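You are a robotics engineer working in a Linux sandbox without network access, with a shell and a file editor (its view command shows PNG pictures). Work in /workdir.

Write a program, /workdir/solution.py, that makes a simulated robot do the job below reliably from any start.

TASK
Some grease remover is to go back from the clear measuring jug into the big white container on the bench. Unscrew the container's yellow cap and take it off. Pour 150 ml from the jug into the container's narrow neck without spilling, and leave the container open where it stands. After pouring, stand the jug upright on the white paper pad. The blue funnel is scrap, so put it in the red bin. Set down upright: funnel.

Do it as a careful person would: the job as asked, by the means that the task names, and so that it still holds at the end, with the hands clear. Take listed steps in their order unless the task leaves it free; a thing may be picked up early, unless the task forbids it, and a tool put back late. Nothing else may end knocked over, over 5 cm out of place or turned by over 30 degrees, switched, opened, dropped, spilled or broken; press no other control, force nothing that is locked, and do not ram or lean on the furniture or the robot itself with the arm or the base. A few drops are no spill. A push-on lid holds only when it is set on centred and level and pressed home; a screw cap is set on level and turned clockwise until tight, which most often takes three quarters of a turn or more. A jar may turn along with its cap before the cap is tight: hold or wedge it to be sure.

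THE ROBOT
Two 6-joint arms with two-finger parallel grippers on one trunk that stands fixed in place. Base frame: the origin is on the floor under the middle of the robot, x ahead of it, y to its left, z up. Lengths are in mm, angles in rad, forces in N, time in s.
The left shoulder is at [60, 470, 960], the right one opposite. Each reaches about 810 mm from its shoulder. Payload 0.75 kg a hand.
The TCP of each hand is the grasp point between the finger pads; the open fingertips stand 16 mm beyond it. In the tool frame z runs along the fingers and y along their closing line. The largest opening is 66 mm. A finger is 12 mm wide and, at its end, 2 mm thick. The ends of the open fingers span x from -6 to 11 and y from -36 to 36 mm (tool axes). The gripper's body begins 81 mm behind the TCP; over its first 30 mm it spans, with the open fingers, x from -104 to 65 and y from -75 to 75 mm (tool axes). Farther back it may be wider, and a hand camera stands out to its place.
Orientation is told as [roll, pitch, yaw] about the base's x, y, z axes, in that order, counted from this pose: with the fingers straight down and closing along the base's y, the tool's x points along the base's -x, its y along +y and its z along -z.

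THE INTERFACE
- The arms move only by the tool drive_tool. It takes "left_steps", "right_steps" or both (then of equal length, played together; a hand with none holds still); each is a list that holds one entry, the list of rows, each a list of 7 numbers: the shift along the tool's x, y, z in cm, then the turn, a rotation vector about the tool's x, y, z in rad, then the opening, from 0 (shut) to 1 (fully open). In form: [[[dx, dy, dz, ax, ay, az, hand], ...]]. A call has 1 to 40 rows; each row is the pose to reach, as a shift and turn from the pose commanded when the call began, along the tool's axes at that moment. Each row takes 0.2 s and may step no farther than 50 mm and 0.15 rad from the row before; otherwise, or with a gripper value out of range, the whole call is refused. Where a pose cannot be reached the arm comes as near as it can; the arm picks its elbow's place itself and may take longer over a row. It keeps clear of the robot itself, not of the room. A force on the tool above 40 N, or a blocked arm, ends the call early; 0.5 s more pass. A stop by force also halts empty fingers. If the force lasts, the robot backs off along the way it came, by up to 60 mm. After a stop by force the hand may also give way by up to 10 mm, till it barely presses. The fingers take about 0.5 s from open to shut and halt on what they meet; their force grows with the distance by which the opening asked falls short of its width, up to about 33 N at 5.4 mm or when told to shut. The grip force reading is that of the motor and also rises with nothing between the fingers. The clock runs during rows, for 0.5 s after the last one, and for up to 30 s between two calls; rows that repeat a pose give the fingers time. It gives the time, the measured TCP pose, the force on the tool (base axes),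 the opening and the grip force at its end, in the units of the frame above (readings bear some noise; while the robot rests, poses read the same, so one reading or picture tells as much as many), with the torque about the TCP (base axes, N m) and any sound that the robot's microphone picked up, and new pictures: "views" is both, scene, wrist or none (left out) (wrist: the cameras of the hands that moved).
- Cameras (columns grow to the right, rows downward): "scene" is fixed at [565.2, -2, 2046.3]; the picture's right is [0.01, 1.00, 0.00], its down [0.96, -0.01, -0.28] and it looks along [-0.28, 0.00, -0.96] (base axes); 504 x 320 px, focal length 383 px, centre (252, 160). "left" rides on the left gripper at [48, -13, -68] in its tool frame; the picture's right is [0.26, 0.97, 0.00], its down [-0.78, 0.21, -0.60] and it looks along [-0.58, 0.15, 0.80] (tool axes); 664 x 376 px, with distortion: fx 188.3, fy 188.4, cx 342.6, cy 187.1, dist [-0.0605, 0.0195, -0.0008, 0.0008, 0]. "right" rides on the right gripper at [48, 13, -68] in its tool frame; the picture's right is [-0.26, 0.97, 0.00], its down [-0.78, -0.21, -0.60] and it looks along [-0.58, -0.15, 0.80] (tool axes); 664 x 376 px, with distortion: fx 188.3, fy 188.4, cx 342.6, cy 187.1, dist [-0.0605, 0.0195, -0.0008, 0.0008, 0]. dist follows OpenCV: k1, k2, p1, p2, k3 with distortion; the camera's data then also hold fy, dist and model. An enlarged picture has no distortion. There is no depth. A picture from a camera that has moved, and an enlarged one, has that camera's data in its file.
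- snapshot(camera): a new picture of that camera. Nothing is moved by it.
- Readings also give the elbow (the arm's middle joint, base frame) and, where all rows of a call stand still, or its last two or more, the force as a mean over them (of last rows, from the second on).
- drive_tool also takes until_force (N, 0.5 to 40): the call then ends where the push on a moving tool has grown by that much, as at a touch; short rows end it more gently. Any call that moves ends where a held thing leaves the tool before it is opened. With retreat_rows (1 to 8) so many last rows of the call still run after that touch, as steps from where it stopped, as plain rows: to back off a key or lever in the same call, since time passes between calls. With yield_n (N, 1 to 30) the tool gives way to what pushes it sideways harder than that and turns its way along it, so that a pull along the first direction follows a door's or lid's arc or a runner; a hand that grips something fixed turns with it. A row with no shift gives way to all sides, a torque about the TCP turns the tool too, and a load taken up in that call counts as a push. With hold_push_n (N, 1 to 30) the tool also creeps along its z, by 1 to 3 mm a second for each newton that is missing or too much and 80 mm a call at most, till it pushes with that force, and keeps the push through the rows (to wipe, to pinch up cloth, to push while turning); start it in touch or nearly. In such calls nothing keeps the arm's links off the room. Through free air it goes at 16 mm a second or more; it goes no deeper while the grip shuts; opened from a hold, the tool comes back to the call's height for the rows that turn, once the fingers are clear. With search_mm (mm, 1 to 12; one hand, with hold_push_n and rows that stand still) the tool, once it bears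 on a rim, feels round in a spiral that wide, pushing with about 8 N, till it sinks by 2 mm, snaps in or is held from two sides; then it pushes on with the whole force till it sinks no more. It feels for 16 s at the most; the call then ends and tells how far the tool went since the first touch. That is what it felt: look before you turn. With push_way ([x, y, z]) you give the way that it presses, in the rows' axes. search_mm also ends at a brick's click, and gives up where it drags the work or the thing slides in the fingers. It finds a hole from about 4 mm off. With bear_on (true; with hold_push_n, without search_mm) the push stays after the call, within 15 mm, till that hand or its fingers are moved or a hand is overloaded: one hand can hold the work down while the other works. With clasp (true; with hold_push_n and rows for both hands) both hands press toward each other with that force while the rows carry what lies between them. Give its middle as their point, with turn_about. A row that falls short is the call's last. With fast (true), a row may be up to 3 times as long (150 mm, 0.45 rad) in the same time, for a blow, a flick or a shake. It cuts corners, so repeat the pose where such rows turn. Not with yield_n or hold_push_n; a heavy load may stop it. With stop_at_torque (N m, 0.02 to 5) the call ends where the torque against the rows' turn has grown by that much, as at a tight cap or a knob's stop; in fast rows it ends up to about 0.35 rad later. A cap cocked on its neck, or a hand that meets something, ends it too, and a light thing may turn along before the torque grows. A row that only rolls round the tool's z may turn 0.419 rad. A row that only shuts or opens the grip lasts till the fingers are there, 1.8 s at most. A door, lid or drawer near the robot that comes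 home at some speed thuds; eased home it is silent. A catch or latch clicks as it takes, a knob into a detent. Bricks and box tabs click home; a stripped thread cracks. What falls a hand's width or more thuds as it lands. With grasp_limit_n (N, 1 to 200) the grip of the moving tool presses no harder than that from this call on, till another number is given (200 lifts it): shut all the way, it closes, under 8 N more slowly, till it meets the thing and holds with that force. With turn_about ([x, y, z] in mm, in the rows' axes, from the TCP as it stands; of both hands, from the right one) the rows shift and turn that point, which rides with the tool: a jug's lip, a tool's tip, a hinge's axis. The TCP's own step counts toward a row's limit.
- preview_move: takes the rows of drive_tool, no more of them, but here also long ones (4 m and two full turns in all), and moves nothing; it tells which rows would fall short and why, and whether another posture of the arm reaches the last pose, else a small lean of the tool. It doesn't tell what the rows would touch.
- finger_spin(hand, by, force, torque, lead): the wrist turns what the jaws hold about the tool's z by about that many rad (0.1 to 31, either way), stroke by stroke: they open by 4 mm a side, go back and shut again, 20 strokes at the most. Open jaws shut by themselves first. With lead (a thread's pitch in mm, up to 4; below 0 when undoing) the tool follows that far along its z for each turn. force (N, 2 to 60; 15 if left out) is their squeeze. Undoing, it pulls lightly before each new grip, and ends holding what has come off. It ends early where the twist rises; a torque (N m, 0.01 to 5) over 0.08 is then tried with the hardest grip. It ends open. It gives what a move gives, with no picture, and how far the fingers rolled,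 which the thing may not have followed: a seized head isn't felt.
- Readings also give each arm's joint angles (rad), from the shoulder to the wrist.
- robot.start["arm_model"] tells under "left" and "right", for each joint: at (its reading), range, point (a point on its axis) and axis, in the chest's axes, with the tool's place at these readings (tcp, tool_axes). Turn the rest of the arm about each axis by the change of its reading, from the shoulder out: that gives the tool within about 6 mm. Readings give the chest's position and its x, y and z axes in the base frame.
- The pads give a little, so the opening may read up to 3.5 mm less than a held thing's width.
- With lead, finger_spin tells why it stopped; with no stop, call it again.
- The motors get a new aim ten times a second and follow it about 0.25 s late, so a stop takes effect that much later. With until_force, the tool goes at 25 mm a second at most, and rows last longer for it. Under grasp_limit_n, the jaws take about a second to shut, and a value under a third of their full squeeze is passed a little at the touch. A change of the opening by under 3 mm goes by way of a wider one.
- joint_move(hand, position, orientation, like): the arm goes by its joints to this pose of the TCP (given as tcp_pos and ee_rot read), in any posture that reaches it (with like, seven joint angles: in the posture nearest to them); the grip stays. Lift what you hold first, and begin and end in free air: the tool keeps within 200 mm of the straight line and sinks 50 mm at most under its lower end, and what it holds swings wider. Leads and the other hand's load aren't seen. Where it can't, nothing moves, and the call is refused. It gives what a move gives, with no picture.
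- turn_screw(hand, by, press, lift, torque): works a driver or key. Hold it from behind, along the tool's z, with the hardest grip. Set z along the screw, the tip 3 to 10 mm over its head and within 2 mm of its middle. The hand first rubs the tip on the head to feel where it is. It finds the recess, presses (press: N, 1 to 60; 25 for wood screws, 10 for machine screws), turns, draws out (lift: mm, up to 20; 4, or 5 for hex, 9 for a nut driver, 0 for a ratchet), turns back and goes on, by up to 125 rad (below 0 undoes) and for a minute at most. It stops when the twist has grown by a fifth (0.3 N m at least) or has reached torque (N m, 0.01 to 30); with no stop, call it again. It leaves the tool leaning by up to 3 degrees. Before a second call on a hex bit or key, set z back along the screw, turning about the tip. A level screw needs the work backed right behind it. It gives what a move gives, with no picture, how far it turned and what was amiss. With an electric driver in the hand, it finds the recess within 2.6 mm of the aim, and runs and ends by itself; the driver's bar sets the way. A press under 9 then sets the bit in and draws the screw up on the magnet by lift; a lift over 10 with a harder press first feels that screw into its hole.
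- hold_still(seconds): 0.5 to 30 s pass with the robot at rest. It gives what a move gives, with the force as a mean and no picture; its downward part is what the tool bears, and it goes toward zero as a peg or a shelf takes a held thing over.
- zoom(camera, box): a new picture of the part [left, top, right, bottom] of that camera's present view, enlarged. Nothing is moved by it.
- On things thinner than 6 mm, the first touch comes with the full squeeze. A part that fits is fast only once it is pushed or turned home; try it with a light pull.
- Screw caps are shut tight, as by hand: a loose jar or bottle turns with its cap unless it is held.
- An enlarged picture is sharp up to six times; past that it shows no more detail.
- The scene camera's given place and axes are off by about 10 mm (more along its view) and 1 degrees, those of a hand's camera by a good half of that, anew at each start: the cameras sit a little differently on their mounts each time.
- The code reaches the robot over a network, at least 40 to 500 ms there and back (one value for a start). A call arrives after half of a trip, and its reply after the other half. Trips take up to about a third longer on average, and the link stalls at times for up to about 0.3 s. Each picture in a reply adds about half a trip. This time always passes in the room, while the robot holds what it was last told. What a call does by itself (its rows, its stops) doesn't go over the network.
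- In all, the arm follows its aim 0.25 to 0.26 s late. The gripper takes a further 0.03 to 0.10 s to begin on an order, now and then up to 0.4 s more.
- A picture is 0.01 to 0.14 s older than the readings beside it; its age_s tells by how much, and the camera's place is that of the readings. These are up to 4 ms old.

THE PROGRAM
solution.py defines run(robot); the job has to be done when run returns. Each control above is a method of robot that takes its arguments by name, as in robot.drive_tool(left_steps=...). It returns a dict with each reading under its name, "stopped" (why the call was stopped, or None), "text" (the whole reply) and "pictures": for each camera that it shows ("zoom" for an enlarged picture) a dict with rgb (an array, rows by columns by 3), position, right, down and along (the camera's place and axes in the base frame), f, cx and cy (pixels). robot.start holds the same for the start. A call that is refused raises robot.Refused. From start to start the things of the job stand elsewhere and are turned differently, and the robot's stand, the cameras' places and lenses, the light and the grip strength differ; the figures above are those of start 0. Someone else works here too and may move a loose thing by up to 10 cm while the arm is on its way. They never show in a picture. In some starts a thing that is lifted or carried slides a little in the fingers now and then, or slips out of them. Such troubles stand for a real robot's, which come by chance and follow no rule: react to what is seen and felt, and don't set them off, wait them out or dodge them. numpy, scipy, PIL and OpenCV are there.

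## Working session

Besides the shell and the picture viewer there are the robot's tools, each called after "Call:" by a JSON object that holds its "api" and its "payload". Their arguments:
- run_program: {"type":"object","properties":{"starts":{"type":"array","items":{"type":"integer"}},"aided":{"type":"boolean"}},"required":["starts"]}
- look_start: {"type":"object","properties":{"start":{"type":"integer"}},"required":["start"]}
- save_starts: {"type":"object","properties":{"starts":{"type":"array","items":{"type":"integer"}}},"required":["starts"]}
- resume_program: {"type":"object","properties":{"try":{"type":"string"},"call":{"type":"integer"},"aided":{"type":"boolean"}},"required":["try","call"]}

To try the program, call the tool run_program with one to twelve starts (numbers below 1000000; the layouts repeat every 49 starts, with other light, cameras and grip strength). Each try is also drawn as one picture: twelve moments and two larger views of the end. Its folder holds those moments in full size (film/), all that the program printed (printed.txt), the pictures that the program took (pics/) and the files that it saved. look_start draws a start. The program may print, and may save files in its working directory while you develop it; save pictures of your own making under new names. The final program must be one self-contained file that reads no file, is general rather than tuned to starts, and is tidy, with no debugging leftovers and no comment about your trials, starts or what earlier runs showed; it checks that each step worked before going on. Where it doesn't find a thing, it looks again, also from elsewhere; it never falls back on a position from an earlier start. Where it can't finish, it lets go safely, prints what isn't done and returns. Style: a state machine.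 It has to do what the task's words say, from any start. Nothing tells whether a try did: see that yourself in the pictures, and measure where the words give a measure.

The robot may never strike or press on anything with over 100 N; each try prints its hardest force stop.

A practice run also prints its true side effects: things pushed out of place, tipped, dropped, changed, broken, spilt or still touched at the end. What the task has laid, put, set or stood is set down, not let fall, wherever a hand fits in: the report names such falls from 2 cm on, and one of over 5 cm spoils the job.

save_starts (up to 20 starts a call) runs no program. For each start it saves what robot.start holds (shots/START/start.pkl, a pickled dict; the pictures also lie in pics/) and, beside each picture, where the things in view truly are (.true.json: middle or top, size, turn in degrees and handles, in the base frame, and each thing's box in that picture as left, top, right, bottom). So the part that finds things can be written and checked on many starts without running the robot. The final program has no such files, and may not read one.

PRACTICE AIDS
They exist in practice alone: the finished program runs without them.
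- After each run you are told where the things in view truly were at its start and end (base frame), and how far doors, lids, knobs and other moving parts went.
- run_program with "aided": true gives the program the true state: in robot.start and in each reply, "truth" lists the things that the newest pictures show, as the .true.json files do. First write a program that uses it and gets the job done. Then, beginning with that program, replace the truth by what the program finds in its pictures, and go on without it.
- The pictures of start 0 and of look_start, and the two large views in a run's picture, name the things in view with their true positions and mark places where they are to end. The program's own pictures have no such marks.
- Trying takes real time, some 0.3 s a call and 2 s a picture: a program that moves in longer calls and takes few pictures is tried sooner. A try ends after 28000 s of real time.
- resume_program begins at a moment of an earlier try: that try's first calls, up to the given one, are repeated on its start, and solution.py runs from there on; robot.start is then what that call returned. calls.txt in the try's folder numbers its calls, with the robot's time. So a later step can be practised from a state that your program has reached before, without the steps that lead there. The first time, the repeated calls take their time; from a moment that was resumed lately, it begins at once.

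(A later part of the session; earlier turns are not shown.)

```bash
cd /workdir; cat src/e_room.py src/f_plan.py
```

```text
# ---------------------------------------------------------------- obstacles and routes

# Blocks stand on the bench: name, middle x and y, half sizes, corner radius and height, in the thing's frame.
BLOCKS = {
    "container": [("body", 0, 0, 92, 64, 34, 135), ("body", -45, 0, 47, 64, 34, 220), ("body", 0, 0, 26, 64, 3, 222),
                  ("body", -22, 0, 54, 46, 25, 243), ("bar", 57, 0, 32, 12, 10, 243), ("neck", 0, 0, 24, 24, 24, 286)],
    "jug": [("jug", 0, 0, 59, 59, 59, 145), ("jug", -55, 0, 15, 15, 15, 145), ("handle", 78, 0, 22, 11, 3, 142)],
    "bin": [("bin", -71, 0, 3, 114, 0, 125), ("bin", 71, 0, 3, 114, 0, 125), ("bin", 0, 110, 73, 5, 0, 125),
            ("bin", 0, -114, 73, 5, 0, 76), ("gauge", 250, 10, 150, 60, 20, 230), ("conveyor", 270, 482, 300, 108, 0, 115)],
    "funnel": [("funnel", 0, 0, 58, 58, 58, 14), ("funnel", 0, 0, 42, 42, 42, 35), ("funnel", 0, 0, 26, 26, 26, 55),
               ("funnel", 66, 0, 12, 12, 12, 6), ("spout", 0, 0, 9, 9, 9, 125)],
    "pad": [("pad", 0, 0, 74, 53, 0, 9)],
    "cap": [("cap", 0, 0, 24, 24, 24, 26)],
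}
FIXED = [("bench", 700, 0, 510, 1500, 0, 0), ("stand", -100, 0, 290, 800, 0, 35)] + [
    ("stand", 60, y, r, r, r, top) for y in (-470, 470) for r, top in ((100, 60), (68, 225))]


def balls(points, radius):
    return np.column_stack([points, np.full(len(points), float(radius))])


def hand_balls(opening):
    fingers = [balls(box(xs, (-33 * opening - r, 33 * opening + r), (z,)), r) for xs, z, r in (
        ((0, 8), 14, 2), ((-7, 10), 0, 4), ((-12, 0, 15), -20, 8), ((-16, 2, 20), -42, 12), ((-10, 12), -66, 12))]
    return np.vstack(fingers + [balls(box((-23, 18), (-64, -32, 0, 32, 64), (-90,)), 14),
                                balls(box((53,), (-14, 14), (-76, -90)), 14),
                                balls(box((-60, -90), (-10, 10), (-122,)), 25),
                                balls(box((0,), (0,), (-130, -165, -200)), 40)])


LOAD_BALLS = {
    "jug": balls(np.vstack([ring(jug_wall(z) - 8, z, 14) for z in (8, 40, 72, 104, 136)] + [[[-62, 0, 138]]]), 8),
    "funnel": balls(np.vstack([ring(53.5, 4, 28), ring(32, 32, 10), [[73, 0, 4], [66, 7, 4], [66, -7, 4]]]), 4),
    "cap": balls(ring(13, 11, 6), 11),
}


class Load(NamedTuple):
    """A thing in a hand: its name, the tool's pose in the thing's frame, and how far it may tilt on the way."""
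    name: str
    grip: np.ndarray
    tilt: float = math.pi


def short_of(value, wanted, scale):
    return float((np.maximum(wanted - np.asarray(value), 0) ** 2).sum()) / scale ** 2


def grows(gaps, rate, enough):
    """Do the gaps along a path grow at that rate from both of its ends, till they are wide enough?"""
    way = np.arange(len(gaps))[:, None] * rate - 3
    return np.all(gaps >= np.minimum(np.minimum(gaps[0] + way, gaps[-1] + way[::-1]), enough))


class Room:
    """Where the things stand, how the arms are posed and what they hold."""

    def __init__(self):
        self.things = {}
        self.joints = {side: PARK for side in OTHER}
        self.loads = {side: None for side in OTHER}
        self.ml = 310.0  # what the jug is thought to hold
        self.headroom = 135.0
        self.whim = 0.0  # the random part of a plan's cost, by which a new attempt differs from one that failed

    def poses(self):
        """The poses of the things, those in the hands included."""
        held = {load.name: fk(side, self.joints[side]) @ inverse(load.grip) for side, load in self.loads.items() if load}
        return {**self.things, **held}

    def supposing(self, side=None, q=None, **things):
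        """A copy with an arm posed otherwise, or with things put elsewhere or (None) taken away."""
        room = copy.copy(self)
        room.things = {name: T for name, T in {**self.things, **things}.items() if T is not None}
        room.joints, room.loads = {**self.joints, **({side: q} if side else {})}, dict(self.loads)
        return room

    def blocks(self, skip):
        far = max([570] + [T[0, 3] + 80 for T in self.things.values()])
        rows = [(*block, 0.0) for block in FIXED + [("equipment", far + 400, 0, 400, 1500, 0, 105)]]
        for thing, T in self.things.items():
            rows += [(name, *carry(T, [x, y, 0])[:2], *size, yaw_of(T)) for name, x, y, *size in BLOCKS[thing]]
        return np.array([row[1:] for row in rows if row[0] not in skip]).T

    def distances(self, centres, skip=()):
        """From each point to each block."""
        x, y, half_x, half_y, r, top, yaw = self.blocks(skip).astype(np.float32)
        centres = centres.astype(np.float32)
        dx, dy = centres[..., :1] - x, centres[..., 1:2] - y
        a = np.abs(dx * np.cos(yaw) + dy * np.sin(yaw)) - (half_x - r)
        b = np.abs(dy * np.cos(yaw) - dx * np.sin(yaw)) - (half_y - r)
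        flat = np.hypot(np.maximum(a, 0), np.maximum(b, 0)) + np.minimum(np.maximum(a, b), 0) - r
        high = centres[..., 2:] - (np.float32(BENCH) + top)
        return np.hypot(np.maximum(flat, 0), np.maximum(high, 0)) + np.minimum(np.maximum(flat, high), 0)

    def body(self, side, Q, opening, load):
        """The arm as balls (middles for each pose, radii): the hand, the forearm, the upper arm and the load."""
        elbow, wrist, T = chain(side, Q)

        def in_hand(b):
            return b[:, :3] @ T[:, :3, :3].transpose(0, 2, 1) + T[:, None, :3, 3], b[:, 3]

        def link(a, b, shares):
            return a[:, None] + np.array(shares)[:, None] * (b - a)[:, None], np.full(len(shares), 36.0)

        held = LOAD_BALLS[load.name] if load else np.zeros((0, 4))
        held = np.column_stack([carry(inverse(load.grip), held[:, :3]), held[:, 3]]) if load else held
        return (in_hand(hand_balls(opening)), link(wrist, elbow, (0.15, 0.3, 0.45, 0.6, 0.8, 1.0)),
                link(elbow, SHOULDER[side], (0.2, 0.4, 0.6)), in_hand(held))

    def gaps(self, side, Q, opening=1.0, load=None, skip=(), load_skip=()):
        """For each pose the clearances to each block, to the other arm and to the arm's own links."""
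        def joined(*parts):
            return np.concatenate([p[0] for p in parts], 1), np.concatenate([p[1] for p in parts])

        def between(a, b):
            d = np.linalg.norm(a[0][:, :, None].astype(np.float32) - b[0][:, None].astype(np.float32), axis=-1)
            return (d - a[1][:, None] - b[1]).min((1, 2))[:, None]

        hand, fore, upper, held = self.body(side, Q, opening, load)
        arm = joined(hand, fore)
        other = joined(*self.body(OTHER[side], self.joints[OTHER[side]], 1.0, self.loads[OTHER[side]]))
        front = joined((hand[0][:, :-3], hand[1][:-3]), held)
        columns = [(self.distances(arm[0], skip) - arm[1][:, None]).min(1),
                   between(joined(arm, held), other) - 15, between(front, joined(fore, upper)) + 10]
        if load:
            columns.append((self.distances(held[0], load_skip) - held[1][:, None]).min(1))
        return np.hstack(columns)

    def cost(self, side, Q, opening=1.0, load=None, skip=(), load_skip=(), precise=True):
        """How awkward a joint path is: near things or joint limits, with the elbow or the wrist too straight."""
        if Q is None:
            return math.inf
        bend = Q[:, 2].min() - CRANK - (0.2 if load and load.name == "jug" else 0)
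        jump = np.abs(np.diff(Q, axis=0)).max(initial=0)
        if bend < 0.65 or jump > 1.0 or outreach(Q) < 45:
            return math.inf
        gap = self.gaps(side, Q, opening, load, skip, load_skip).min(0)
        if gap.min() < 0:
            return math.inf
        return (short_of(gap, 25, 14) + short_of(gap, 8, 3) + short_of(bend, 1.1, 0.12) + short_of(-jump, -0.3, 0.3)
                + short_of(np.minimum(Q - Q_LO, Q_HI - Q).min(), 0.3, 0.12) + short_of(outreach(Q), 100, 30)
                + short_of(np.abs(Q[:, 4]).min(), 0.4, 0.2) * precise + 0.15 * np.abs(Q[:, [3, 5]]).mean()
                + RANDOM.uniform(0, self.whim))

    def route(self, side, goal, opening=1.0):
        """A joint path to the goal that keeps well off everything, high over the bench and a load upright enough."""
        start, load = self.joints[side], self.loads[side]
        A, B = fk(side, start), fk(side, goal)
        least_bend = min(start[2], goal[2], CRANK + 1.3) - 0.02
        least_outreach = min(outreach(np.array([start, goal])), 90) - 5
        found = []
        for attempt in range(900):
            corners = [start]
            for t in ([], [RANDOM.uniform()], [RANDOM.uniform(0, 0.3), RANDOM.uniform(0.7, 1)])[attempt and 1 + attempt % 2]:
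                via = backed(shifted(blend(A, B, t), RANDOM.normal(0, 45, 3) + UP * RANDOM.uniform(0, 220)), RANDOM.uniform(0, 80))
                near = start + t * (goal - start)
                Q = trace(side, [via], near)
                if Q is None or (not load and attempt % 3 == 0):
                    Q = [np.clip(near + RANDOM.normal(0, 0.25, 6) + [0, -0.35, 0.1, 0, 0, 0], Q_LO + 0.1, Q_HI - 0.1)]
                corners.append(Q[0])
            Q = resampled(side, np.array(corners + [goal]), 25, 0.15)
            if Q[:, 2].min() < least_bend or outreach(Q) < least_outreach or (found and len(Q) >= len(found[-1])):
                continue
            T = chain(side, Q)[2]
            if load and np.min((T @ inverse(load.grip))[:, 2, 2]) < math.cos(load.tilt):
                continue
            hand, _, _, held = self.body(side, Q, opening, load)
            height = np.hstack([centres[..., 2] - radii for centres, radii in (hand, held)]).min(1, keepdims=True) - BENCH
            if (grows(height, 10 if attempt < 600 else 2, self.headroom)
                    and grows(self.gaps(side, Q, opening, load), 3, 35 if attempt < 600 else 15)):
                found.append(Q)
            if found and (attempt == 0 or attempt > 120):
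                break
        if not found:
            raise NoWay(f"no free way for the {side} arm")
        return found[-1]


# ---------------------------------------------------------------- choosing grasps and places

BAR = np.array([77.0, 0.0, 192.0])
CAP_GRIP = 16.0
BAR_OPENING, HANDLE_OPENING, BOW_OPENING, SPOUT_OPENING = 0.8, 0.5, 0.8, 0.6
JUG_SAG = math.radians(9)
JUG_CARRY_TILT = math.radians(33)
JUG_SHOW_TILT = math.radians(24)
JUG_FAR_LOOK, JUG_NEAR_LOOK = tool([78, -126, 222], math.pi / 2, 0.92), tool([92, -100, 135], math.pi / 2, 0.58)
LIP_PLACE = np.array([-3.0, 0.0, 31.0])


class Plan(NamedTuple):
    """A grasp or a place: the tool's pose in the thing's frame and the joint path that leads to it."""
    cost: float
    side: str
    grip: np.ndarray
    path: np.ndarray
    extra: object = None


def ranked(plans):
    return sorted((plan for plan in plans if plan.cost < math.inf), key=lambda plan: plan.cost)


def best(plans, what):
    plans = ranked(plans)
    if not plans:
        raise Setback(f"no way to {what}")
    return plans[0]


def bearing(side, p):
    return math.atan2(p[1] - SHOULDER[side][1], p[0] - SHOULDER[side][0])


def holds(room, side):
    """Grasps on the container's handle."""
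    C = room.things["container"]
    for aside, dip in itertools.product(np.radians(np.arange(-84, 85, 12)), np.radians([20, 30, 42])):
        grip = tool(BAR, math.pi + aside, dip)
        for Q in traces(side, line(backed(C @ grip, 90), C @ grip)):
            yield Plan(room.cost(side, Q, BAR_OPENING, skip=("bar",)) + 0.5 * aside ** 2 + 2 * dip ** 2, side, grip, Q)


def stroke_poses(T, axis, stroke):
    return [swung(T, axis, UP * a) for a in np.linspace(0, stroke, math.ceil(abs(stroke) / 0.15) + 1)]


def hovering(T):
    return shifted(backed(T, 40), UP * 10)


def cap_path(T, axis, stroke):
    """A stroke in the air and back, one with the cap, and the lift."""
    air, arc = stroke_poses(hovering(T), axis, stroke), stroke_poses(T, axis, stroke)
    return (line(backed(T, 80), air[0])[:-1] + air + air[-2:0:-1] + line(air[0], T)[:-1] + arc[:-1]
            + line(arc[-1], shifted(backed(arc[-1], 15), UP * 35)))


def strokes(room, side):
    """Grasps on the cap, each with the angle by which the hand can take it round."""
    C = room.things["container"]
    cap = carry(C, UP * (CAP_SEAT + CAP_GRIP))
    for stroke, aside, dip in itertools.product((1.3, 0.95, 0.7), np.radians([-40, -20, 0, 20, 40]), np.radians([27, 33, 39, 45])):
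        T = tool(cap, bearing(side, cap) + aside - stroke / 2, dip)
        for Q in traces(side, cap_path(T, cap, stroke)):
            cost = room.cost(side, Q, skip=("neck",), precise=False) + 2.5 / stroke + 6 * (0.8 - dip) ** 2
            yield Plan(cost, side, inverse(C) @ T, Q, stroke)


def plan_opening(room):
    """Which hand holds the container and how, and how the other one turns the cap."""
    pairs = []
    for holder, turner in OTHER.items():
        turns = ranked(strokes(room.supposing(holder, PARK), turner))[:16]
        for hold in ranked(holds(room.supposing(turner, PARK), holder))[:5]:
            held = room.supposing(holder, hold.path[-1])
            pairs += [hold._replace(extra=plan, cost=hold.cost + plan.cost + held.cost(turner, plan.path, skip=("neck",), precise=False))
                      for plan in turns]
    return best(pairs, "hold the container and turn its cap")


def cap_places(room, side, bare):
    """Places for the cap in the hand, on bare bench among the other things; bare(points) tells where that is."""
    load = room.loads[side]
    xy = np.array([T[:2, 3] for T in room.things.values()])
    spots = box(np.arange(xy[:, 0].min() + 15, min(xy[:, 0].max(), 540), 25), np.arange(-400, 420, 25), (BENCH,))
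    free = room.distances(spots + UP * 2, ("bench",)).min(1)
    good = (free > 42) & bare(spots) & (np.abs(spots[:, 1] - SHOULDER[side][1]) < 420)
    dip = max(-math.asin(load.grip[2, 2]), math.radians(47))
    for p, gap in sorted(zip(spots[good], free[good]), key=lambda a: -a[1])[:80]:
        for aside in (-1.2, -0.6, 0, 0.6, 1.2):
            T = tool(p, bearing(side, p) + aside, dip)
            low = (carry(T @ inverse(load.grip), LOAD_BALLS["cap"][:, :3])[:, 2] - 11).min()
            T = shifted(T, UP * (BENCH - low))
            Q = trace(side, line(shifted(T, UP * 70), T), room.joints[side])
            cost = room.cost(side, Q, load=load, skip=("bench",), load_skip=("bench",)) + short_of(gap, 100, 30) + abs(p[1]) / 400
            yield Plan(cost, side, inverse(pose(p)) @ T, Q, p)


def waiting_places(room, side):
    """Poses in which a hand holds its load level, off to its own side, where it hides nothing from above."""
    load = room.loads[side]
    for x, yaw in itertools.product((320, 400, 480), np.radians(np.arange(0, 360, 20))):
        for Q in traces(side, [pose([x, 1.2 * SHOULDER[side][1], 1120], rotz(yaw) @ load.grip[:3, :3])]):
            yield Plan(room.cost(side, Q, 0.5, load, precise=False) + np.abs(Q[0] - room.joints[side]).max(), side, load.grip, Q)


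def sagged(grip):
    """The grip on the jug once its weight has bent the fingers."""
    return swung(grip, grip[:3, 3], grip[:3, 2] * JUG_SAG)


def pour_step(mouth, azimuth, tilt, onset):
    """The jug's pose on its way to the neck: the lip comes in and down as the tilt nears the onset of the flow."""
    early = max(0.0, onset - math.radians(3) - tilt)
    return pour_pose(mouth + rotz(azimuth) @ (LIP_PLACE + early * np.array([-95, 0, 60])), azimuth, tilt)


def pour_tilts(ml):
    """The tilts at which the flow sets in and at which the wanted amount has left."""
    return brim_tilt(ml - 30), brim_tilt(ml - AMOUNT - 55)


def lookouts(room, mouth, azimuth):
    """Poses in which the left camera sees the neck and the tilted jug from the side."""
    for oblique, distance, aside in itertools.product(np.radians([0, 12, 24]), (290, 250), (0, 0.25)):
        eye = mouth + distance * heading(azimuth - math.pi / 2 + oblique) + UP * 50
        T = gaze("left", eye, mouth - 55 * heading(azimuth) + UP * 35, aside)
        for Q in traces("left", [T]):
            cost = room.cost("left", Q, precise=False) + (oblique / 0.3) ** 2 + (290 - distance) / 60 + 3 * aside
            yield Plan(cost, "left", T, Q)


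def pours(room, load, near):
    """Directions in which to pour, each with its lookout."""
    mouth = carry(room.things["container"], UP * MOUTH_HEIGHT)
    onset, last = pour_tilts(room.ml)
    for azimuth in np.radians(np.arange(110, 211, 10)):
        poses = [pour_step(mouth, azimuth, tilt, onset) @ load.grip for tilt in np.linspace(JUG_SHOW_TILT, last, 8)]
        Q = trace("right", [shifted(poses[0], UP * 20)] + poses, near)
        cost = room.supposing("left", PARK).cost("right", Q, HANDLE_OPENING, load, load_skip=("neck",))
        if cost < math.inf:
            for lookout in ranked(lookouts(room.supposing("right", Q[0]), mouth, azimuth))[:1]:
                cost += lookout.cost + short_of(-np.abs(Q[0] - near).max(), -1.8, 0.3)
                yield Plan(cost, "right", load.grip, Q, (azimuth, lookout.path[0]))


def jug_places(room, load, near):
    """Ways to stand the jug in the hand on the pad and to draw the hand away."""
    centre = carry(room.things["pad"], UP * PAD_TOP)
    for yaw in np.radians(np.arange(-170, 61, 10)):
        J = pose(centre, rotz(yaw))
        T = J @ load.grip
        Q = trace("right", line(shifted(T, UP * 70), T), near)
        cost = room.cost("right", Q, 0.15, load, load_skip=("bench", "pad", "equipment"))
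        if cost < math.inf:
            away = trace("right", line(T, backed(T, 70)), Q[-1])
            cost += room.cost("right", away, HANDLE_OPENING) + short_of(-np.abs(Q[0] - near).max(), -1.5, 0.3)
            yield Plan(cost, "right", load.grip, Q, J)


def handle_grasps(room):
    """Grasps on the jug's handle from the side on which the scale is."""
    J = room.things["jug"]
    for dip in np.radians([10, 18, 26]):
        grip = tool([98, 6, 92], math.pi / 2, dip)
        for Q in traces("right", line(J @ JUG_FAR_LOOK, J @ JUG_NEAR_LOOK, backed(J @ grip, 45), J @ grip)):
            lift = trace("right", line(J @ grip, shifted(J @ sagged(grip), UP * 60)), Q[-1])
            cost = room.cost("right", Q, HANDLE_OPENING, skip=("handle",), precise=False) + short_of(abs(Q[-1, 4]), 0.4, 0.2)
            cost += room.supposing(jug=None).cost("right", lift, 0.15, Load("jug", grip), load_skip=("bench", "pad", "stand"))
            yield Plan(cost, "right", grip, Q)


def jug_jobs(room):
    """Grasps on the jug, judged with the pour and the place on the pad that follow."""
    empty = room.supposing(jug=None)
    for grasp in ranked(handle_grasps(room)):
        load = Load("jug", sagged(grasp.grip))
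        for pour in ranked(pours(empty, load, grasp.path[-1]))[:1]:
            for place in ranked(jug_places(empty, load, pour.path[0]))[:1]:
                yield grasp._replace(cost=grasp.cost + pour.cost + place.cost, extra=pour)


def overlooking(grip, distance):
    """The hand, turned as for that grip, with its camera so far from the jug and aimed at it."""
    R = grip[:3, :3]
    return pose([40, 0, 100] - R @ (LENS["right"] + distance * unit([-0.25, -0.1, 1])), R)


def jug_turns(room):
    """Ways to swivel the standing jug by the top of its handle, to where the handle is easy to take."""
    J = room.things["jug"]
    empty = room.supposing(jug=None)
    for yaw in np.radians(np.arange(-110, 1, 22)):
        after = min((plan.cost for plan in handle_grasps(room.supposing(jug=pose(J[:3, 3], rotz(yaw))))), default=math.inf)
        by = (yaw - yaw_of(J)) % (2 * math.pi)
        for angle, lean, roll in itertools.product((by, by - 2 * math.pi), np.radians([-25, 0, 25]), (0, math.pi)):
            if after < math.inf and 0.3 < abs(angle) < 4.2:
                grip = pose([90, 0, 131], roty(lean) @ R_DOWN @ rotz(roll))
                arc = stroke_poses(J @ grip, J[:3, 3], angle)
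                way_in = line(J @ overlooking(grip, 230), J @ overlooking(grip, 175), backed(arc[0], 45), arc[0])
                for Q in traces("right", way_in[:-1] + arc[:-1] + line(arc[-1], backed(arc[-1], 60))):
                    cost = empty.cost("right", Q, BOW_OPENING) + 2 * after + 0.5 * abs(angle) + 3 * lean ** 2
                    yield Plan(cost, "right", grip, Q, angle)


def funnel_places(room, load, near=None):
    """Ways to lower the funnel in the hand into the bin. It may lean on the way in, which eases the reach."""
    B = room.things["bin"]
    for y, yaw, lean in itertools.product((0, 20, 36), np.radians(np.arange(-100, -19, 10)), (0.1, 0.35)):
        F = pose(carry(B, [0, y, BIN_FLOOR]), rotz(yaw - math.atan2(load.grip[1, 2], load.grip[0, 2])))
        T = F @ load.grip
        poses = [shifted(swung(F, F[:3, 3], -np.cross(UP, heading(yaw)) * lean * t), UP * (150 + 60 * lean) * t)
                 for t in np.linspace(1, 0, 7)]
        for Q in traces("left", [P @ load.grip for P in poses]):
            cost = room.cost("left", Q, 0.3, load, load_skip=("bench",), precise=False) + lean + y / 100
            if cost < math.inf:
                away = trace("left", line(T, shifted(backed(T, 30), UP * 20)), Q[-1])
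                cost += room.cost("left", away, 0.4, precise=False) + (0 if near is None else 0.3 * np.abs(Q[0] - near).max())
                yield Plan(cost, "left", load.grip, Q, poses)


def funnel_jobs(room):
    """Grasps on the funnel's spout, judged with the place in the bin. The tab has to end along the bin."""
    F = room.things["funnel"]
    empty = room.supposing(funnel=None)
    for (dip, roll), height in itertools.product(np.radians([(62, 0), (52, 0), (50, 180), (42, 180), (35, 180)]), (108, 117)):
        grasps = []
        for aside in np.radians(np.arange(0, 360, 15)):
            grip = tool([0, 0, height], aside, dip) @ pose([0, 0, 0], rotz(roll))
            for Q in traces("left", line(backed(F @ grip, 80), F @ grip)):
                cost = room.cost("left", Q, SPOUT_OPENING, skip=("spout",)) + (height - 108) / 4
                grasps.append(Plan(cost, "left", grip, Q, aside))
        for low, high in ((-0.1, 0.4), (0.4, 0.9), (-0.6, -0.1)):
            for grasp in ranked(plan for plan in grasps if low <= wrap(2 * plan.extra) / 2 < high)[:1]:
                for place in ranked(funnel_places(empty, Load("funnel", grasp.grip), grasp.path[-1]))[:1]:
                    yield grasp._replace(cost=grasp.cost + place.cost, extra=place)
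```

```bash
cd /workdir; cat src/g_arm.py src/h_eyes.py src/i_pour.py
```

```text
# ---------------------------------------------------------------- driving the arms

PLAY = np.array([0.005, 0.011, 0.008, 0.006, 0.006, 0.006])
BRISK, TURNING, STEADY, GENTLE = (25, 0.11), (20, 0.08), (20, 0.06), (10, 0.04)  # mm and rad a row


class Link:
    """The robot's controls; keeps the newest readings and the arms' joint angles in the room."""

    def __init__(self, robot, room):
        self.robot, self.room, self.readings = robot, room, {}
        self.take(robot.start)

    def take(self, reply):
        self.readings.update(reply)
        for side in OTHER:
            self.room.joints[side] = np.delete(np.array(self.readings[side + "_joint angles"], float), 2)
        return reply

    def call(self, control, **arguments):
        try:
            return self.take(getattr(self.robot, control)(**arguments))
        except self.robot.Refused as refusal:
            raise Setback(f"{control} was refused: {refusal}") from refusal

    def tool_pose(self, side):
        R = Rotation.from_euler("xyz", self.readings[side + "_ee_rot"]).as_matrix() @ R_DOWN
        return pose(self.readings[side + "_tcp_pos"], R)


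class Arm:
    """One soft arm. Its aim leads the wanted joint angles by their sag and by the play that friction causes."""

    def __init__(self, link, side):
        self.link, self.room, self.side = link, link.room, side
        self.opening = 1.0
        self.rebase()

    def rebase(self):
        self.command, self.exact = self.link.tool_pose(self.side), False
        self.aim = self.goal = self.q
        self.sag, self.slack = np.zeros(6), np.zeros(6)

    def synchronise(self):
        """A move by the joints makes the commanded pose known exactly, which rows that pass a straight wrist need."""
        T, self.exact = fk(self.side, self.aim), True
        self.link.call("joint_move", hand=self.side, position=T[:3, 3].tolist(), like=np.insert(self.aim, 2, 0).tolist(),
                       orientation=Rotation.from_matrix(T[:3, :3] @ R_DOWN).as_euler("xyz").tolist())
        self.command = T

    @property
    def q(self):
        return self.room.joints[self.side]

    @property
    def pose(self):
        return fk(self.side, self.q)

    @property
    def width(self):
        return self.link.readings[self.side + "_width"]

    @property
    def load(self):
        return self.room.loads[self.side]

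    @load.setter
    def load(self, load):
        self.room.loads[self.side] = load

    def drive(self, aims):
        for first in range(0, len(aims), 30):
            chunk = aims[first:first + 30]
            poses = chain(self.side, chunk)[2]
            rows = [[*D[:3, 3] / 10, *rotvec(D[:3, :3]), self.opening] for D in inverse(self.command) @ poses]
            reply = self.link.call("drive_tool", **{self.side + "_steps": [np.array(rows).tolist()]})
            self.command, self.aim = poses[-1], chunk[-1]
            self.exact &= "out of reach" not in reply["text"]
            if reply["stopped"] or apart(self.pose, self.command) > 75 or twist(self.pose, self.command) > 0.22:
                self.rebase()
                raise Setback(f"the {self.side} arm did not get through: {reply['stopped'] or 'it fell short'}")

    def follow(self, path, pace=BRISK, free=True):
        """Follows a joint path. free: the arm now rests in free air, so that what it lags by is its sag."""
        play = PLAY * ([1, 1.5, 1.2, 1, 1, 1] if self.load and self.load.name == "jug" else 1)
        if free:
            lag = self.aim - self.q - play * self.slack
            if abs(self.q[4]) < 0.2:  # the two rolls of a straight wrist share one axis
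                lag[[3, 5]] = lag[[3, 5]].mean()
            self.sag, self.goal = np.clip(lag, -0.07, 0.07), self.q
        Q = resampled(self.side, np.vstack([self.goal, path]), *pace)
        aims = [self.aim]
        for step, q in zip(np.diff(Q, axis=0), Q[1:]):
            self.slack = np.clip(self.slack + 1.5 * step / play, -1, 1)
            aims.append(np.clip(q + self.sag + play * self.slack, Q_LO + 0.01, Q_HI - 0.01))
        self.goal = Q[-1]
        self.drive(resampled(self.side, np.array(aims), *pace)[1:])

    def path(self, poses):
        """The joint path through the poses, unless one is out of reach or the wrist would have to swing over."""
        Q = trace(self.side, poses, self.goal)
        if Q is not None:
            ends = np.vstack([self.goal, Q])
            corners, middles = (chain(self.side, rows)[2][:, :3, 3] for rows in (ends, (ends[1:] + ends[:-1]) / 2))
            if np.linalg.norm(middles - (corners[1:] + corners[:-1]) / 2, axis=1).max() < 15:
                return Q
        raise Setback(f"the {self.side} arm can't reach that far")

    def move(self, *corners, pace=STEADY, free=True):
        self.follow(self.path(line(self.pose if free else fk(self.side, self.goal), *corners)[1:]), pace, free)

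    def settle(self, T):
        """Goes to T. The wrist alone, which sticks least, takes out what is left across the fingers' direction."""
        for k in range(3):
            miss = carry(inverse(self.pose), T[:3, 3])
            if abs(miss[2]) < 3.5 and np.linalg.norm(miss) < 8 and (k or twist(self.pose, T) < 0.04):
                break
            self.move(T)
        for _ in range(2):
            across = np.cross(self.pose[:3, 2], T[:3, 3] - self.pose[:3, 3])
            if np.linalg.norm(across) > 2.5:
                self.move(swung(self.pose, backed(self.pose, HAND)[:3, 3], across / HAND), pace=GENTLE)

    def travel(self, goal, opening=None):
        """Goes round everything to the joint angles; an empty hand takes the opening on the way.

        An arm that does not get through goes back a little; if it met something, later routes run higher.
        """
        if not self.exact:
            self.synchronise()
        path = self.room.route(self.side, goal, self.width / 66 if opening is None else max(opening, self.width / 66))
        self.opening = self.opening if opening is None else opening
        try:
            self.follow(path, STEADY if self.load else BRISK)
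        except Setback:
            self.room.headroom += 40 * bool(self.link.readings["stopped"])
            reached = np.abs(path - self.q).max(1).argmin()
            self.follow(path[:reached + 1][::-1][:4], GENTLE)
            raise

    def set_out(self, plans, what):
        """Travels to the beginning of the best plan to which a free way leads, and gives that plan."""
        for plan in ranked(plans)[:6]:
            with contextlib.suppress(NoWay):
                self.travel(plan.path[0])
                return plan
        raise Setback(f"no way to {what}")

    def grip(self, opening):
        self.opening = opening
        self.drive(np.array([self.aim] * 3))

    def lower(self, T, press=3.0):
        """Goes down toward T and on, till the arm falls behind and pushes because its load rests on something.

        Then it eases off, so that its aim lies only press mm too deep.
        """
        def lag_and_push(height, free):
            self.move(shifted(T, UP * height), pace=GENTLE, free=free)
            return np.array([self.pose[2, 3] - T[2, 3] - height, self.link.readings[self.side + "_ft_force"][2]])

        lag_and_push(40, True)
        idle = lag_and_push(30, True)
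        for height in range(26, -36, -4):
            lag, push = lag_and_push(height, False) - idle
            if lag > 8 or (lag > 1.5 and push > 5):
                lag_and_push(height + lag - press, False)
                return
        raise Setback("nothing bears the load")


# ---------------------------------------------------------------- looking

HIDDEN_BY = {"pad": ("jug",), "bin": ("container", "funnel")}
HAND_PARTS = [box((-37, 67), (-76, 76), (-70, -105)), box((-115, 40), (-38, 38), (-100, -200))]


class Eyes:
    """The three cameras. Those on the hands are set right by the fingers, the overhead one by the robot's stand."""

    def __init__(self, link):
        self.link, self.room = link, link.room
        self.lenses = dict(link.readings["pictures"])
        self.gains = {camera: grey_gains(picture["rgb"]) for camera, picture in self.lenses.items()}
        self.overview = self.lenses["scene"]
        self.mounts = {"scene": self.overhead_mount(), **{side: self.hand_mount(side) for side in OTHER}}

    def overhead_mount(self):
        C = camera_pose(self.overview)
        model = lambda x: carry(moved(np.eye(4), x, C[:3, 3]), STAND.points), STAND.curves, STAND.weights
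        score, x = best_fit(View(self.overview, C, self.gains["scene"]), model, np.zeros(6), [8, 8, 12, 0.015, 0.015, 0.015], 120,
                            (16, 10, 6, 4, 3, 2))
        return inverse(moved(np.eye(4), x * (score > 0.3), C[:3, 3])) @ C

    def hand_mount(self, side):
        T, C = self.link.tool_pose(side), camera_pose(self.lenses[side])
        view = View(self.lenses[side], C, self.gains[side])
        score, x = best_fit(view, finger_model(T), np.zeros(6), [6, 6, 6, 0.01, 0.01, 0.01], 16)
        return inverse(T @ moved(np.eye(4), x * (score > 0.6), LENS["left"])) @ C

    def view(self, camera, picture):
        carrier = np.eye(4) if camera == "scene" else fk(camera, self.room.joints[camera])
        return View(picture, carrier @ self.mounts[camera], self.gains[camera])

    def snapshot(self, camera):
        return self.view(camera, self.link.call("snapshot", camera=camera)["pictures"][camera])

    def look_over(self):
        self.overview = self.link.call("snapshot", camera="scene")["pictures"]["scene"]

    def zoom(self, camera, point, radius):
        wide = self.view(camera, self.lenses[camera])
        uv = wide.project(point + radius * np.vstack([wide.R.T[:2], -wide.R.T[:2]]))
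        low = np.clip(uv.min(0), 0, wide.size - 24)
        frame = [round(edge) for edge in (*low, *np.clip(uv.max(0), low + 24, wide.size))]
        return self.view(camera, self.link.call("zoom", camera=camera, box=frame)["pictures"]["zoom"])

    def covers(self, camera, view, name):
        """The outlines of what may hide the thing: fingers, hands and forearms, and what stands on it or beside it."""
        solids = []
        for side in OTHER if camera == "scene" else [camera]:
            elbow, wrist, T = (a[0] for a in chain(side, self.room.joints[side]))
            width = self.link.readings[side + "_width"]
            roots = [box((-22, 25), (sign * width / 2, sign * (width / 2 + 26)), (-50,)) for sign in (1, -1)]
            solids += [carry(T, np.vstack(finger)) for finger in zip(fingers(width), roots)]
            if camera == "scene":
                solids += [carry(T, part) for part in HAND_PARTS] + [np.vstack([ball(wrist, 42), ball(elbow, 42)])]
        solids += [carry(T, SHAPES[thing].points) for thing, T in self.room.poses().items() if thing in HIDDEN_BY.get(name, ())]
        return [uv[hull(uv)[:, 0]] for uv in map(view.project, solids)]

    def examine(self, camera, name, guess, yaws=None):
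        """Enlarges the place of the guess and fits the thing there; again, if it lies off the middle."""
        look = LOOKS[name]
        for _ in range(2):
            view = self.zoom(camera, carry(guess, UP * look.height), look.frame)
            score, T = locate(view, name, guess, look.yaws if yaws is None else yaws, self.covers(camera, view, name), self.room.ml)
            if apart(T, guess) < 25 or score < 0.7 * look.good:
                break
            guess = T
        return score, T

    def find(self, camera, shapes, known=None):
        """The shape in which a thing shows, and its pose, or None. It is sought first where it was, then all over the picture."""
        def guesses():
            yield from [] if known is None else [known]
            view = self.view(camera, self.overview) if camera == "scene" else self.snapshot(camera)
            yield from itertools.chain(*zip(*(spots(view, shape, 4) for shape in shapes)))

        lead, found = 0.0, None
        for guess in guesses():
            for shape in shapes:
                score, T = self.examine(camera, shape, guess)
                if score - LOOKS[shape].good > lead:
                    lead, found = score - LOOKS[shape].good, (shape, T)
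            if lead > 0.1:
                break
        return found

    def refine(self, side, name, guess, pivot, radius, reach):
        """The score and the pose of a thing as the hand's camera sees it, about reach from the guess at most."""
        view = self.zoom(side, carry(guess, pivot), radius)
        spread = [reach] * 3 + [0.05, 0.05, 0.05 * (name != "cap"), 30 * (name == "jug")]
        score, x = best_fit(view, shape_model(name, guess, pivot), [0] * 6 + [self.room.ml], spread, round(2 * reach),
                            (40, 24, 16, 10, 6, 4, 3, 2), self.covers(side, view, name))
        return score, moved(guess, x, pivot)

    def gauge(self, guess, reach):
        """The score, the pose and the content of the standing jug, as the right camera sees it from the side."""
        view = self.zoom("right", carry(guess, [22, 0, 70]), 108 + reach)
        spread = [max(reach, 15)] * 3 + [0.05, 0.05, 0.08, 20]
        score, x = best_fit(view, jug_model(guess, view.p), [0] * 6 + [self.room.ml], spread, 160,
                            (40, 24, 16, 10, 10, 6, 6, 4, 3, 2), self.covers("right", view, "jug"))
        return score, moved(guess, x, JUG_MIDDLE), x[6]

    def bare(self, points):
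        """For points of the bench: was all round them plain, and as bright as most of it, in the last overview?"""
        view = self.view("scene", self.overview)
        uv = view.project(points[:, None] + np.vstack([ring(r, 0, 16) for r in (8, 20, 32, 44)]))
        colours = np.log(sample(cv2.blur(view.image, (2, 2)), uv) + 25)
        level = np.median(colours, axis=(1, 2))
        return (np.ptp(colours, axis=1).max(1) < 0.25) & view.inside(uv).all(1) & (level > np.percentile(level, 75) - 0.35)


# ---------------------------------------------------------------- pouring

HEADS, FLOWS = (54, 70), (3.0, 7.0)  # ml above the lip and ml a second, at the end of the pour and before
# Searches for the jug: how far off it may be, how many fits are tried and how many pixels each of their steps spans.
CLOSE = 4.0, 7, (6, 4, 3, 2)
NEARBY = 6.0, 6, (24, 16, 10, 10, 6, 6, 4, 3, 2)
WIDE = 20.0, 66, (40, *NEARBY[2])


class Pour:
    """A pour that the left camera steers. Poses are given in the frame in which the neck stands upright at mouth."""

    def __init__(self, eyes, arm, looker, azimuth, ml):
        self.eyes, self.arm, self.looker, self.azimuth, self.ml = eyes, arm, looker, azimuth, ml
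        self.mouth = carry(eyes.room.things["container"], UP * MOUTH_HEIGHT)
        self.onset = pour_tilts(ml)[0]
        self.grip = arm.load.grip
        self.frame = self.see_container()
        eye = carry(looker.pose, LENS["left"])
        askew = np.cross(unit(self.mouth + UP * 12 - eye), unit(carry(self.frame, self.mouth) - eye))
        if np.linalg.norm(askew) > 0.045:
            looker.move(swung(looker.pose, eye, askew))
            self.frame = self.see_container()
        self.see_neck(7.0, 0.025)

    @property
    def jug(self):
        return self.arm.pose @ inverse(self.grip)

    @property
    def clock(self):
        return self.eyes.link.readings["clock"]

    def see_container(self):
        """A first frame, from the container's top. Most of the error is a turn at the wrist, so the fit turns about it."""
        C = self.eyes.room.things["container"]
        view = self.eyes.zoom("left", self.mouth, 110)
        pivot = carry(inverse(C), backed(self.looker.pose, HAND)[:3, 3])
        score, x = best_fit(view, shape_model("container's top", C, pivot), np.zeros(7), [13, 13, 7, 0.05, 0.05, 0.045, 0], 300,
                            (16, 10, 6, 3, 2), self.eyes.covers("left", view, "container"))
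        if score < 0.3:
            raise Setback("the container is not where it was")
        seen = moved(C, x, pivot)
        return pose(carry(seen, UP * MOUTH_HEIGHT), turn(np.cross(UP, seen[:3, 2]))) @ pose(-self.mouth)

    def see_neck(self, reach=3.0, sway=0.0):
        """Sets the frame right by the neck, whose rim also shows what is upright."""
        N = self.frame @ pose(self.mouth)
        view = self.eyes.zoom("left", N[:3, 3], 45)
        score, x = best_fit(view, neck_model(N), np.zeros(6), [reach] * 3 + [sway, sway, 0], round(3 * reach), (16, 10, 6, 4, 3, 2))
        self.frame = moved(N, x, np.zeros(3)) @ pose(-self.mouth)
        if score < 0.6 or tilt_of(self.frame) > 0.16:
            raise Setback("the neck is not where it was")

    def see_jug(self, *searches):
        """Measures how the jug lies in the hand, by the first search that finds it; gives what it holds."""
        guess = self.frame @ self.jug
        for reach, tries, reaches in searches:
            view = self.eyes.zoom("left", carry(guess, [-25, 0, 65]), 70 + 1.5 * reach)
            score, x = best_fit(view, jug_model(guess, view.p, self.frame[:3, 2]), [0] * 6 + [self.ml],
                                [reach] * 3 + [reach / 180] * 3 + [30], tries, reaches, self.eyes.covers("left", view, "jug"))
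            if score > 0.5:
                self.grip = inverse(inverse(self.frame) @ moved(guess, x, JUG_MIDDLE)) @ self.arm.pose
                return x[6]
        raise Setback("the jug does not show in the hand")

    def aim(self, tilt):
        return pour_step(self.mouth, self.azimuth, tilt, self.onset)

    def miss(self):
        """From the lip to where it should be at this tilt."""
        return carry(self.aim(tilt_of(self.jug)), JUG_LIP) - carry(self.jug, JUG_LIP)

    def tilt_to(self, tilt):
        """Tilts with the whole arm."""
        now = tilt_of(self.jug)
        steps = np.linspace(now, tilt, math.ceil(abs(tilt - now) / 0.12) + 1)[1:] if tilt != now else [tilt]
        self.arm.move(*(self.aim(step) @ self.grip for step in steps), pace=GENTLE)

    def nod_to(self, tilt):
        """Tilts about the lip with the wrist alone, which moves finely; with the whole arm if that won't do."""
        J, T = self.jug, self.arm.pose
        wrist = backed(T, HAND)[:3, 3]
        lever = carry(J, JUG_LIP) - wrist
        rates = np.vstack([np.cross(np.eye(3), lever).T, 500 * unit(np.cross(UP, J[:3, 2]))])
        vector = np.linalg.lstsq(rates, [*self.miss(), 500 * (tilt - tilt_of(J))], rcond=None)[0]
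        if abs(self.miss() @ unit(lever)) > 4 or abs(swung(J, wrist, vector)[2, 1]) > 0.08:
            self.tilt_to(tilt)
        else:
            self.arm.move(swung(T, wrist, vector), pace=GENTLE)

    def measure(self):
        """What the jug holds, seen at a slight tilt where the reading is steady."""
        readings = []
        for _ in range(7):
            self.tilt_to(JUG_SHOW_TILT)
            readings.append(self.see_jug(NEARBY, WIDE))
            if len(readings) >= 3 and np.ptp(readings[-3:]) < 8:
                break
        expected, self.ml = self.ml, float(np.median(readings[-3:]))
        if abs(self.ml - expected) > 45:
            self.ml = (self.ml + expected) / 2
            raise Setback("the level is not what it should be")

    def approach(self):
        """Brings the lip over the neck, at a tilt just short of the flow."""
        ready = brim_tilt(self.ml + 45)
        for tilt in np.linspace(JUG_SHOW_TILT, ready, 5)[1:]:
            self.tilt_to(tilt)
            self.see_jug(NEARBY, WIDE)
        self.see_neck()
        for k in range(8):
            self.see_jug(CLOSE, NEARBY, WIDE)
            if np.linalg.norm(self.miss() * [1, 1, 0.6]) < 3.5 + 0.5 * k:
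                return
            self.nod_to(ready)
        raise Setback("the lip does not come to rest over the neck")

    def run_down_to(self, wanted):
        """Keeps a thin stream going till the jug holds what is wanted. The head is what lies above the lip."""
        boost, history = 0.0, [(self.clock, self.ml)]
        for _ in range(150):
            tilt = tilt_of(self.jug)
            head, pace = (np.interp(self.ml - wanted, [8, 45], ends) for ends in (HEADS, FLOWS))
            astray = np.linalg.norm(self.miss()[:2]) > 8
            self.nod_to(tilt - 0.04 if astray else np.clip(brim_tilt(self.ml - head - boost), tilt - 0.03, tilt + 0.02))
            seen = self.see_jug(CLOSE, NEARBY)
            fastest = np.interp(self.ml - brim_volume(tilt_of(self.jug)), [0, 40, 60, 80], [0.5, 3, 10, 20])
            self.ml = float(np.clip(seen, self.ml - fastest * (self.clock - history[-1][0]), self.ml + 4))
            history.append((self.clock, self.ml))
            flow = -np.polyfit(*np.array(history[-4:]).T, 1)[0]
            if self.ml - 0.8 * max(flow, 0) <= wanted:
                return
            if len(history) > 6 and not astray:
                boost = np.clip(boost + np.clip(pace + 1 - flow, -3, 0.8 * max(0, pace - flow)), -25, 30)
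        raise Setback("the liquid does not run as it should")

    def dispense(self, wanted):
        """Pours; then, whatever happens, stops the stream, lets the last drop fall and takes the jug back from the neck."""
        try:
            self.approach()
            self.run_down_to(wanted)
        finally:
            self.nod_to(tilt_of(self.jug) - 0.07)
            self.arm.grip(0.0)
            self.tilt_to(JUG_SHOW_TILT)
```

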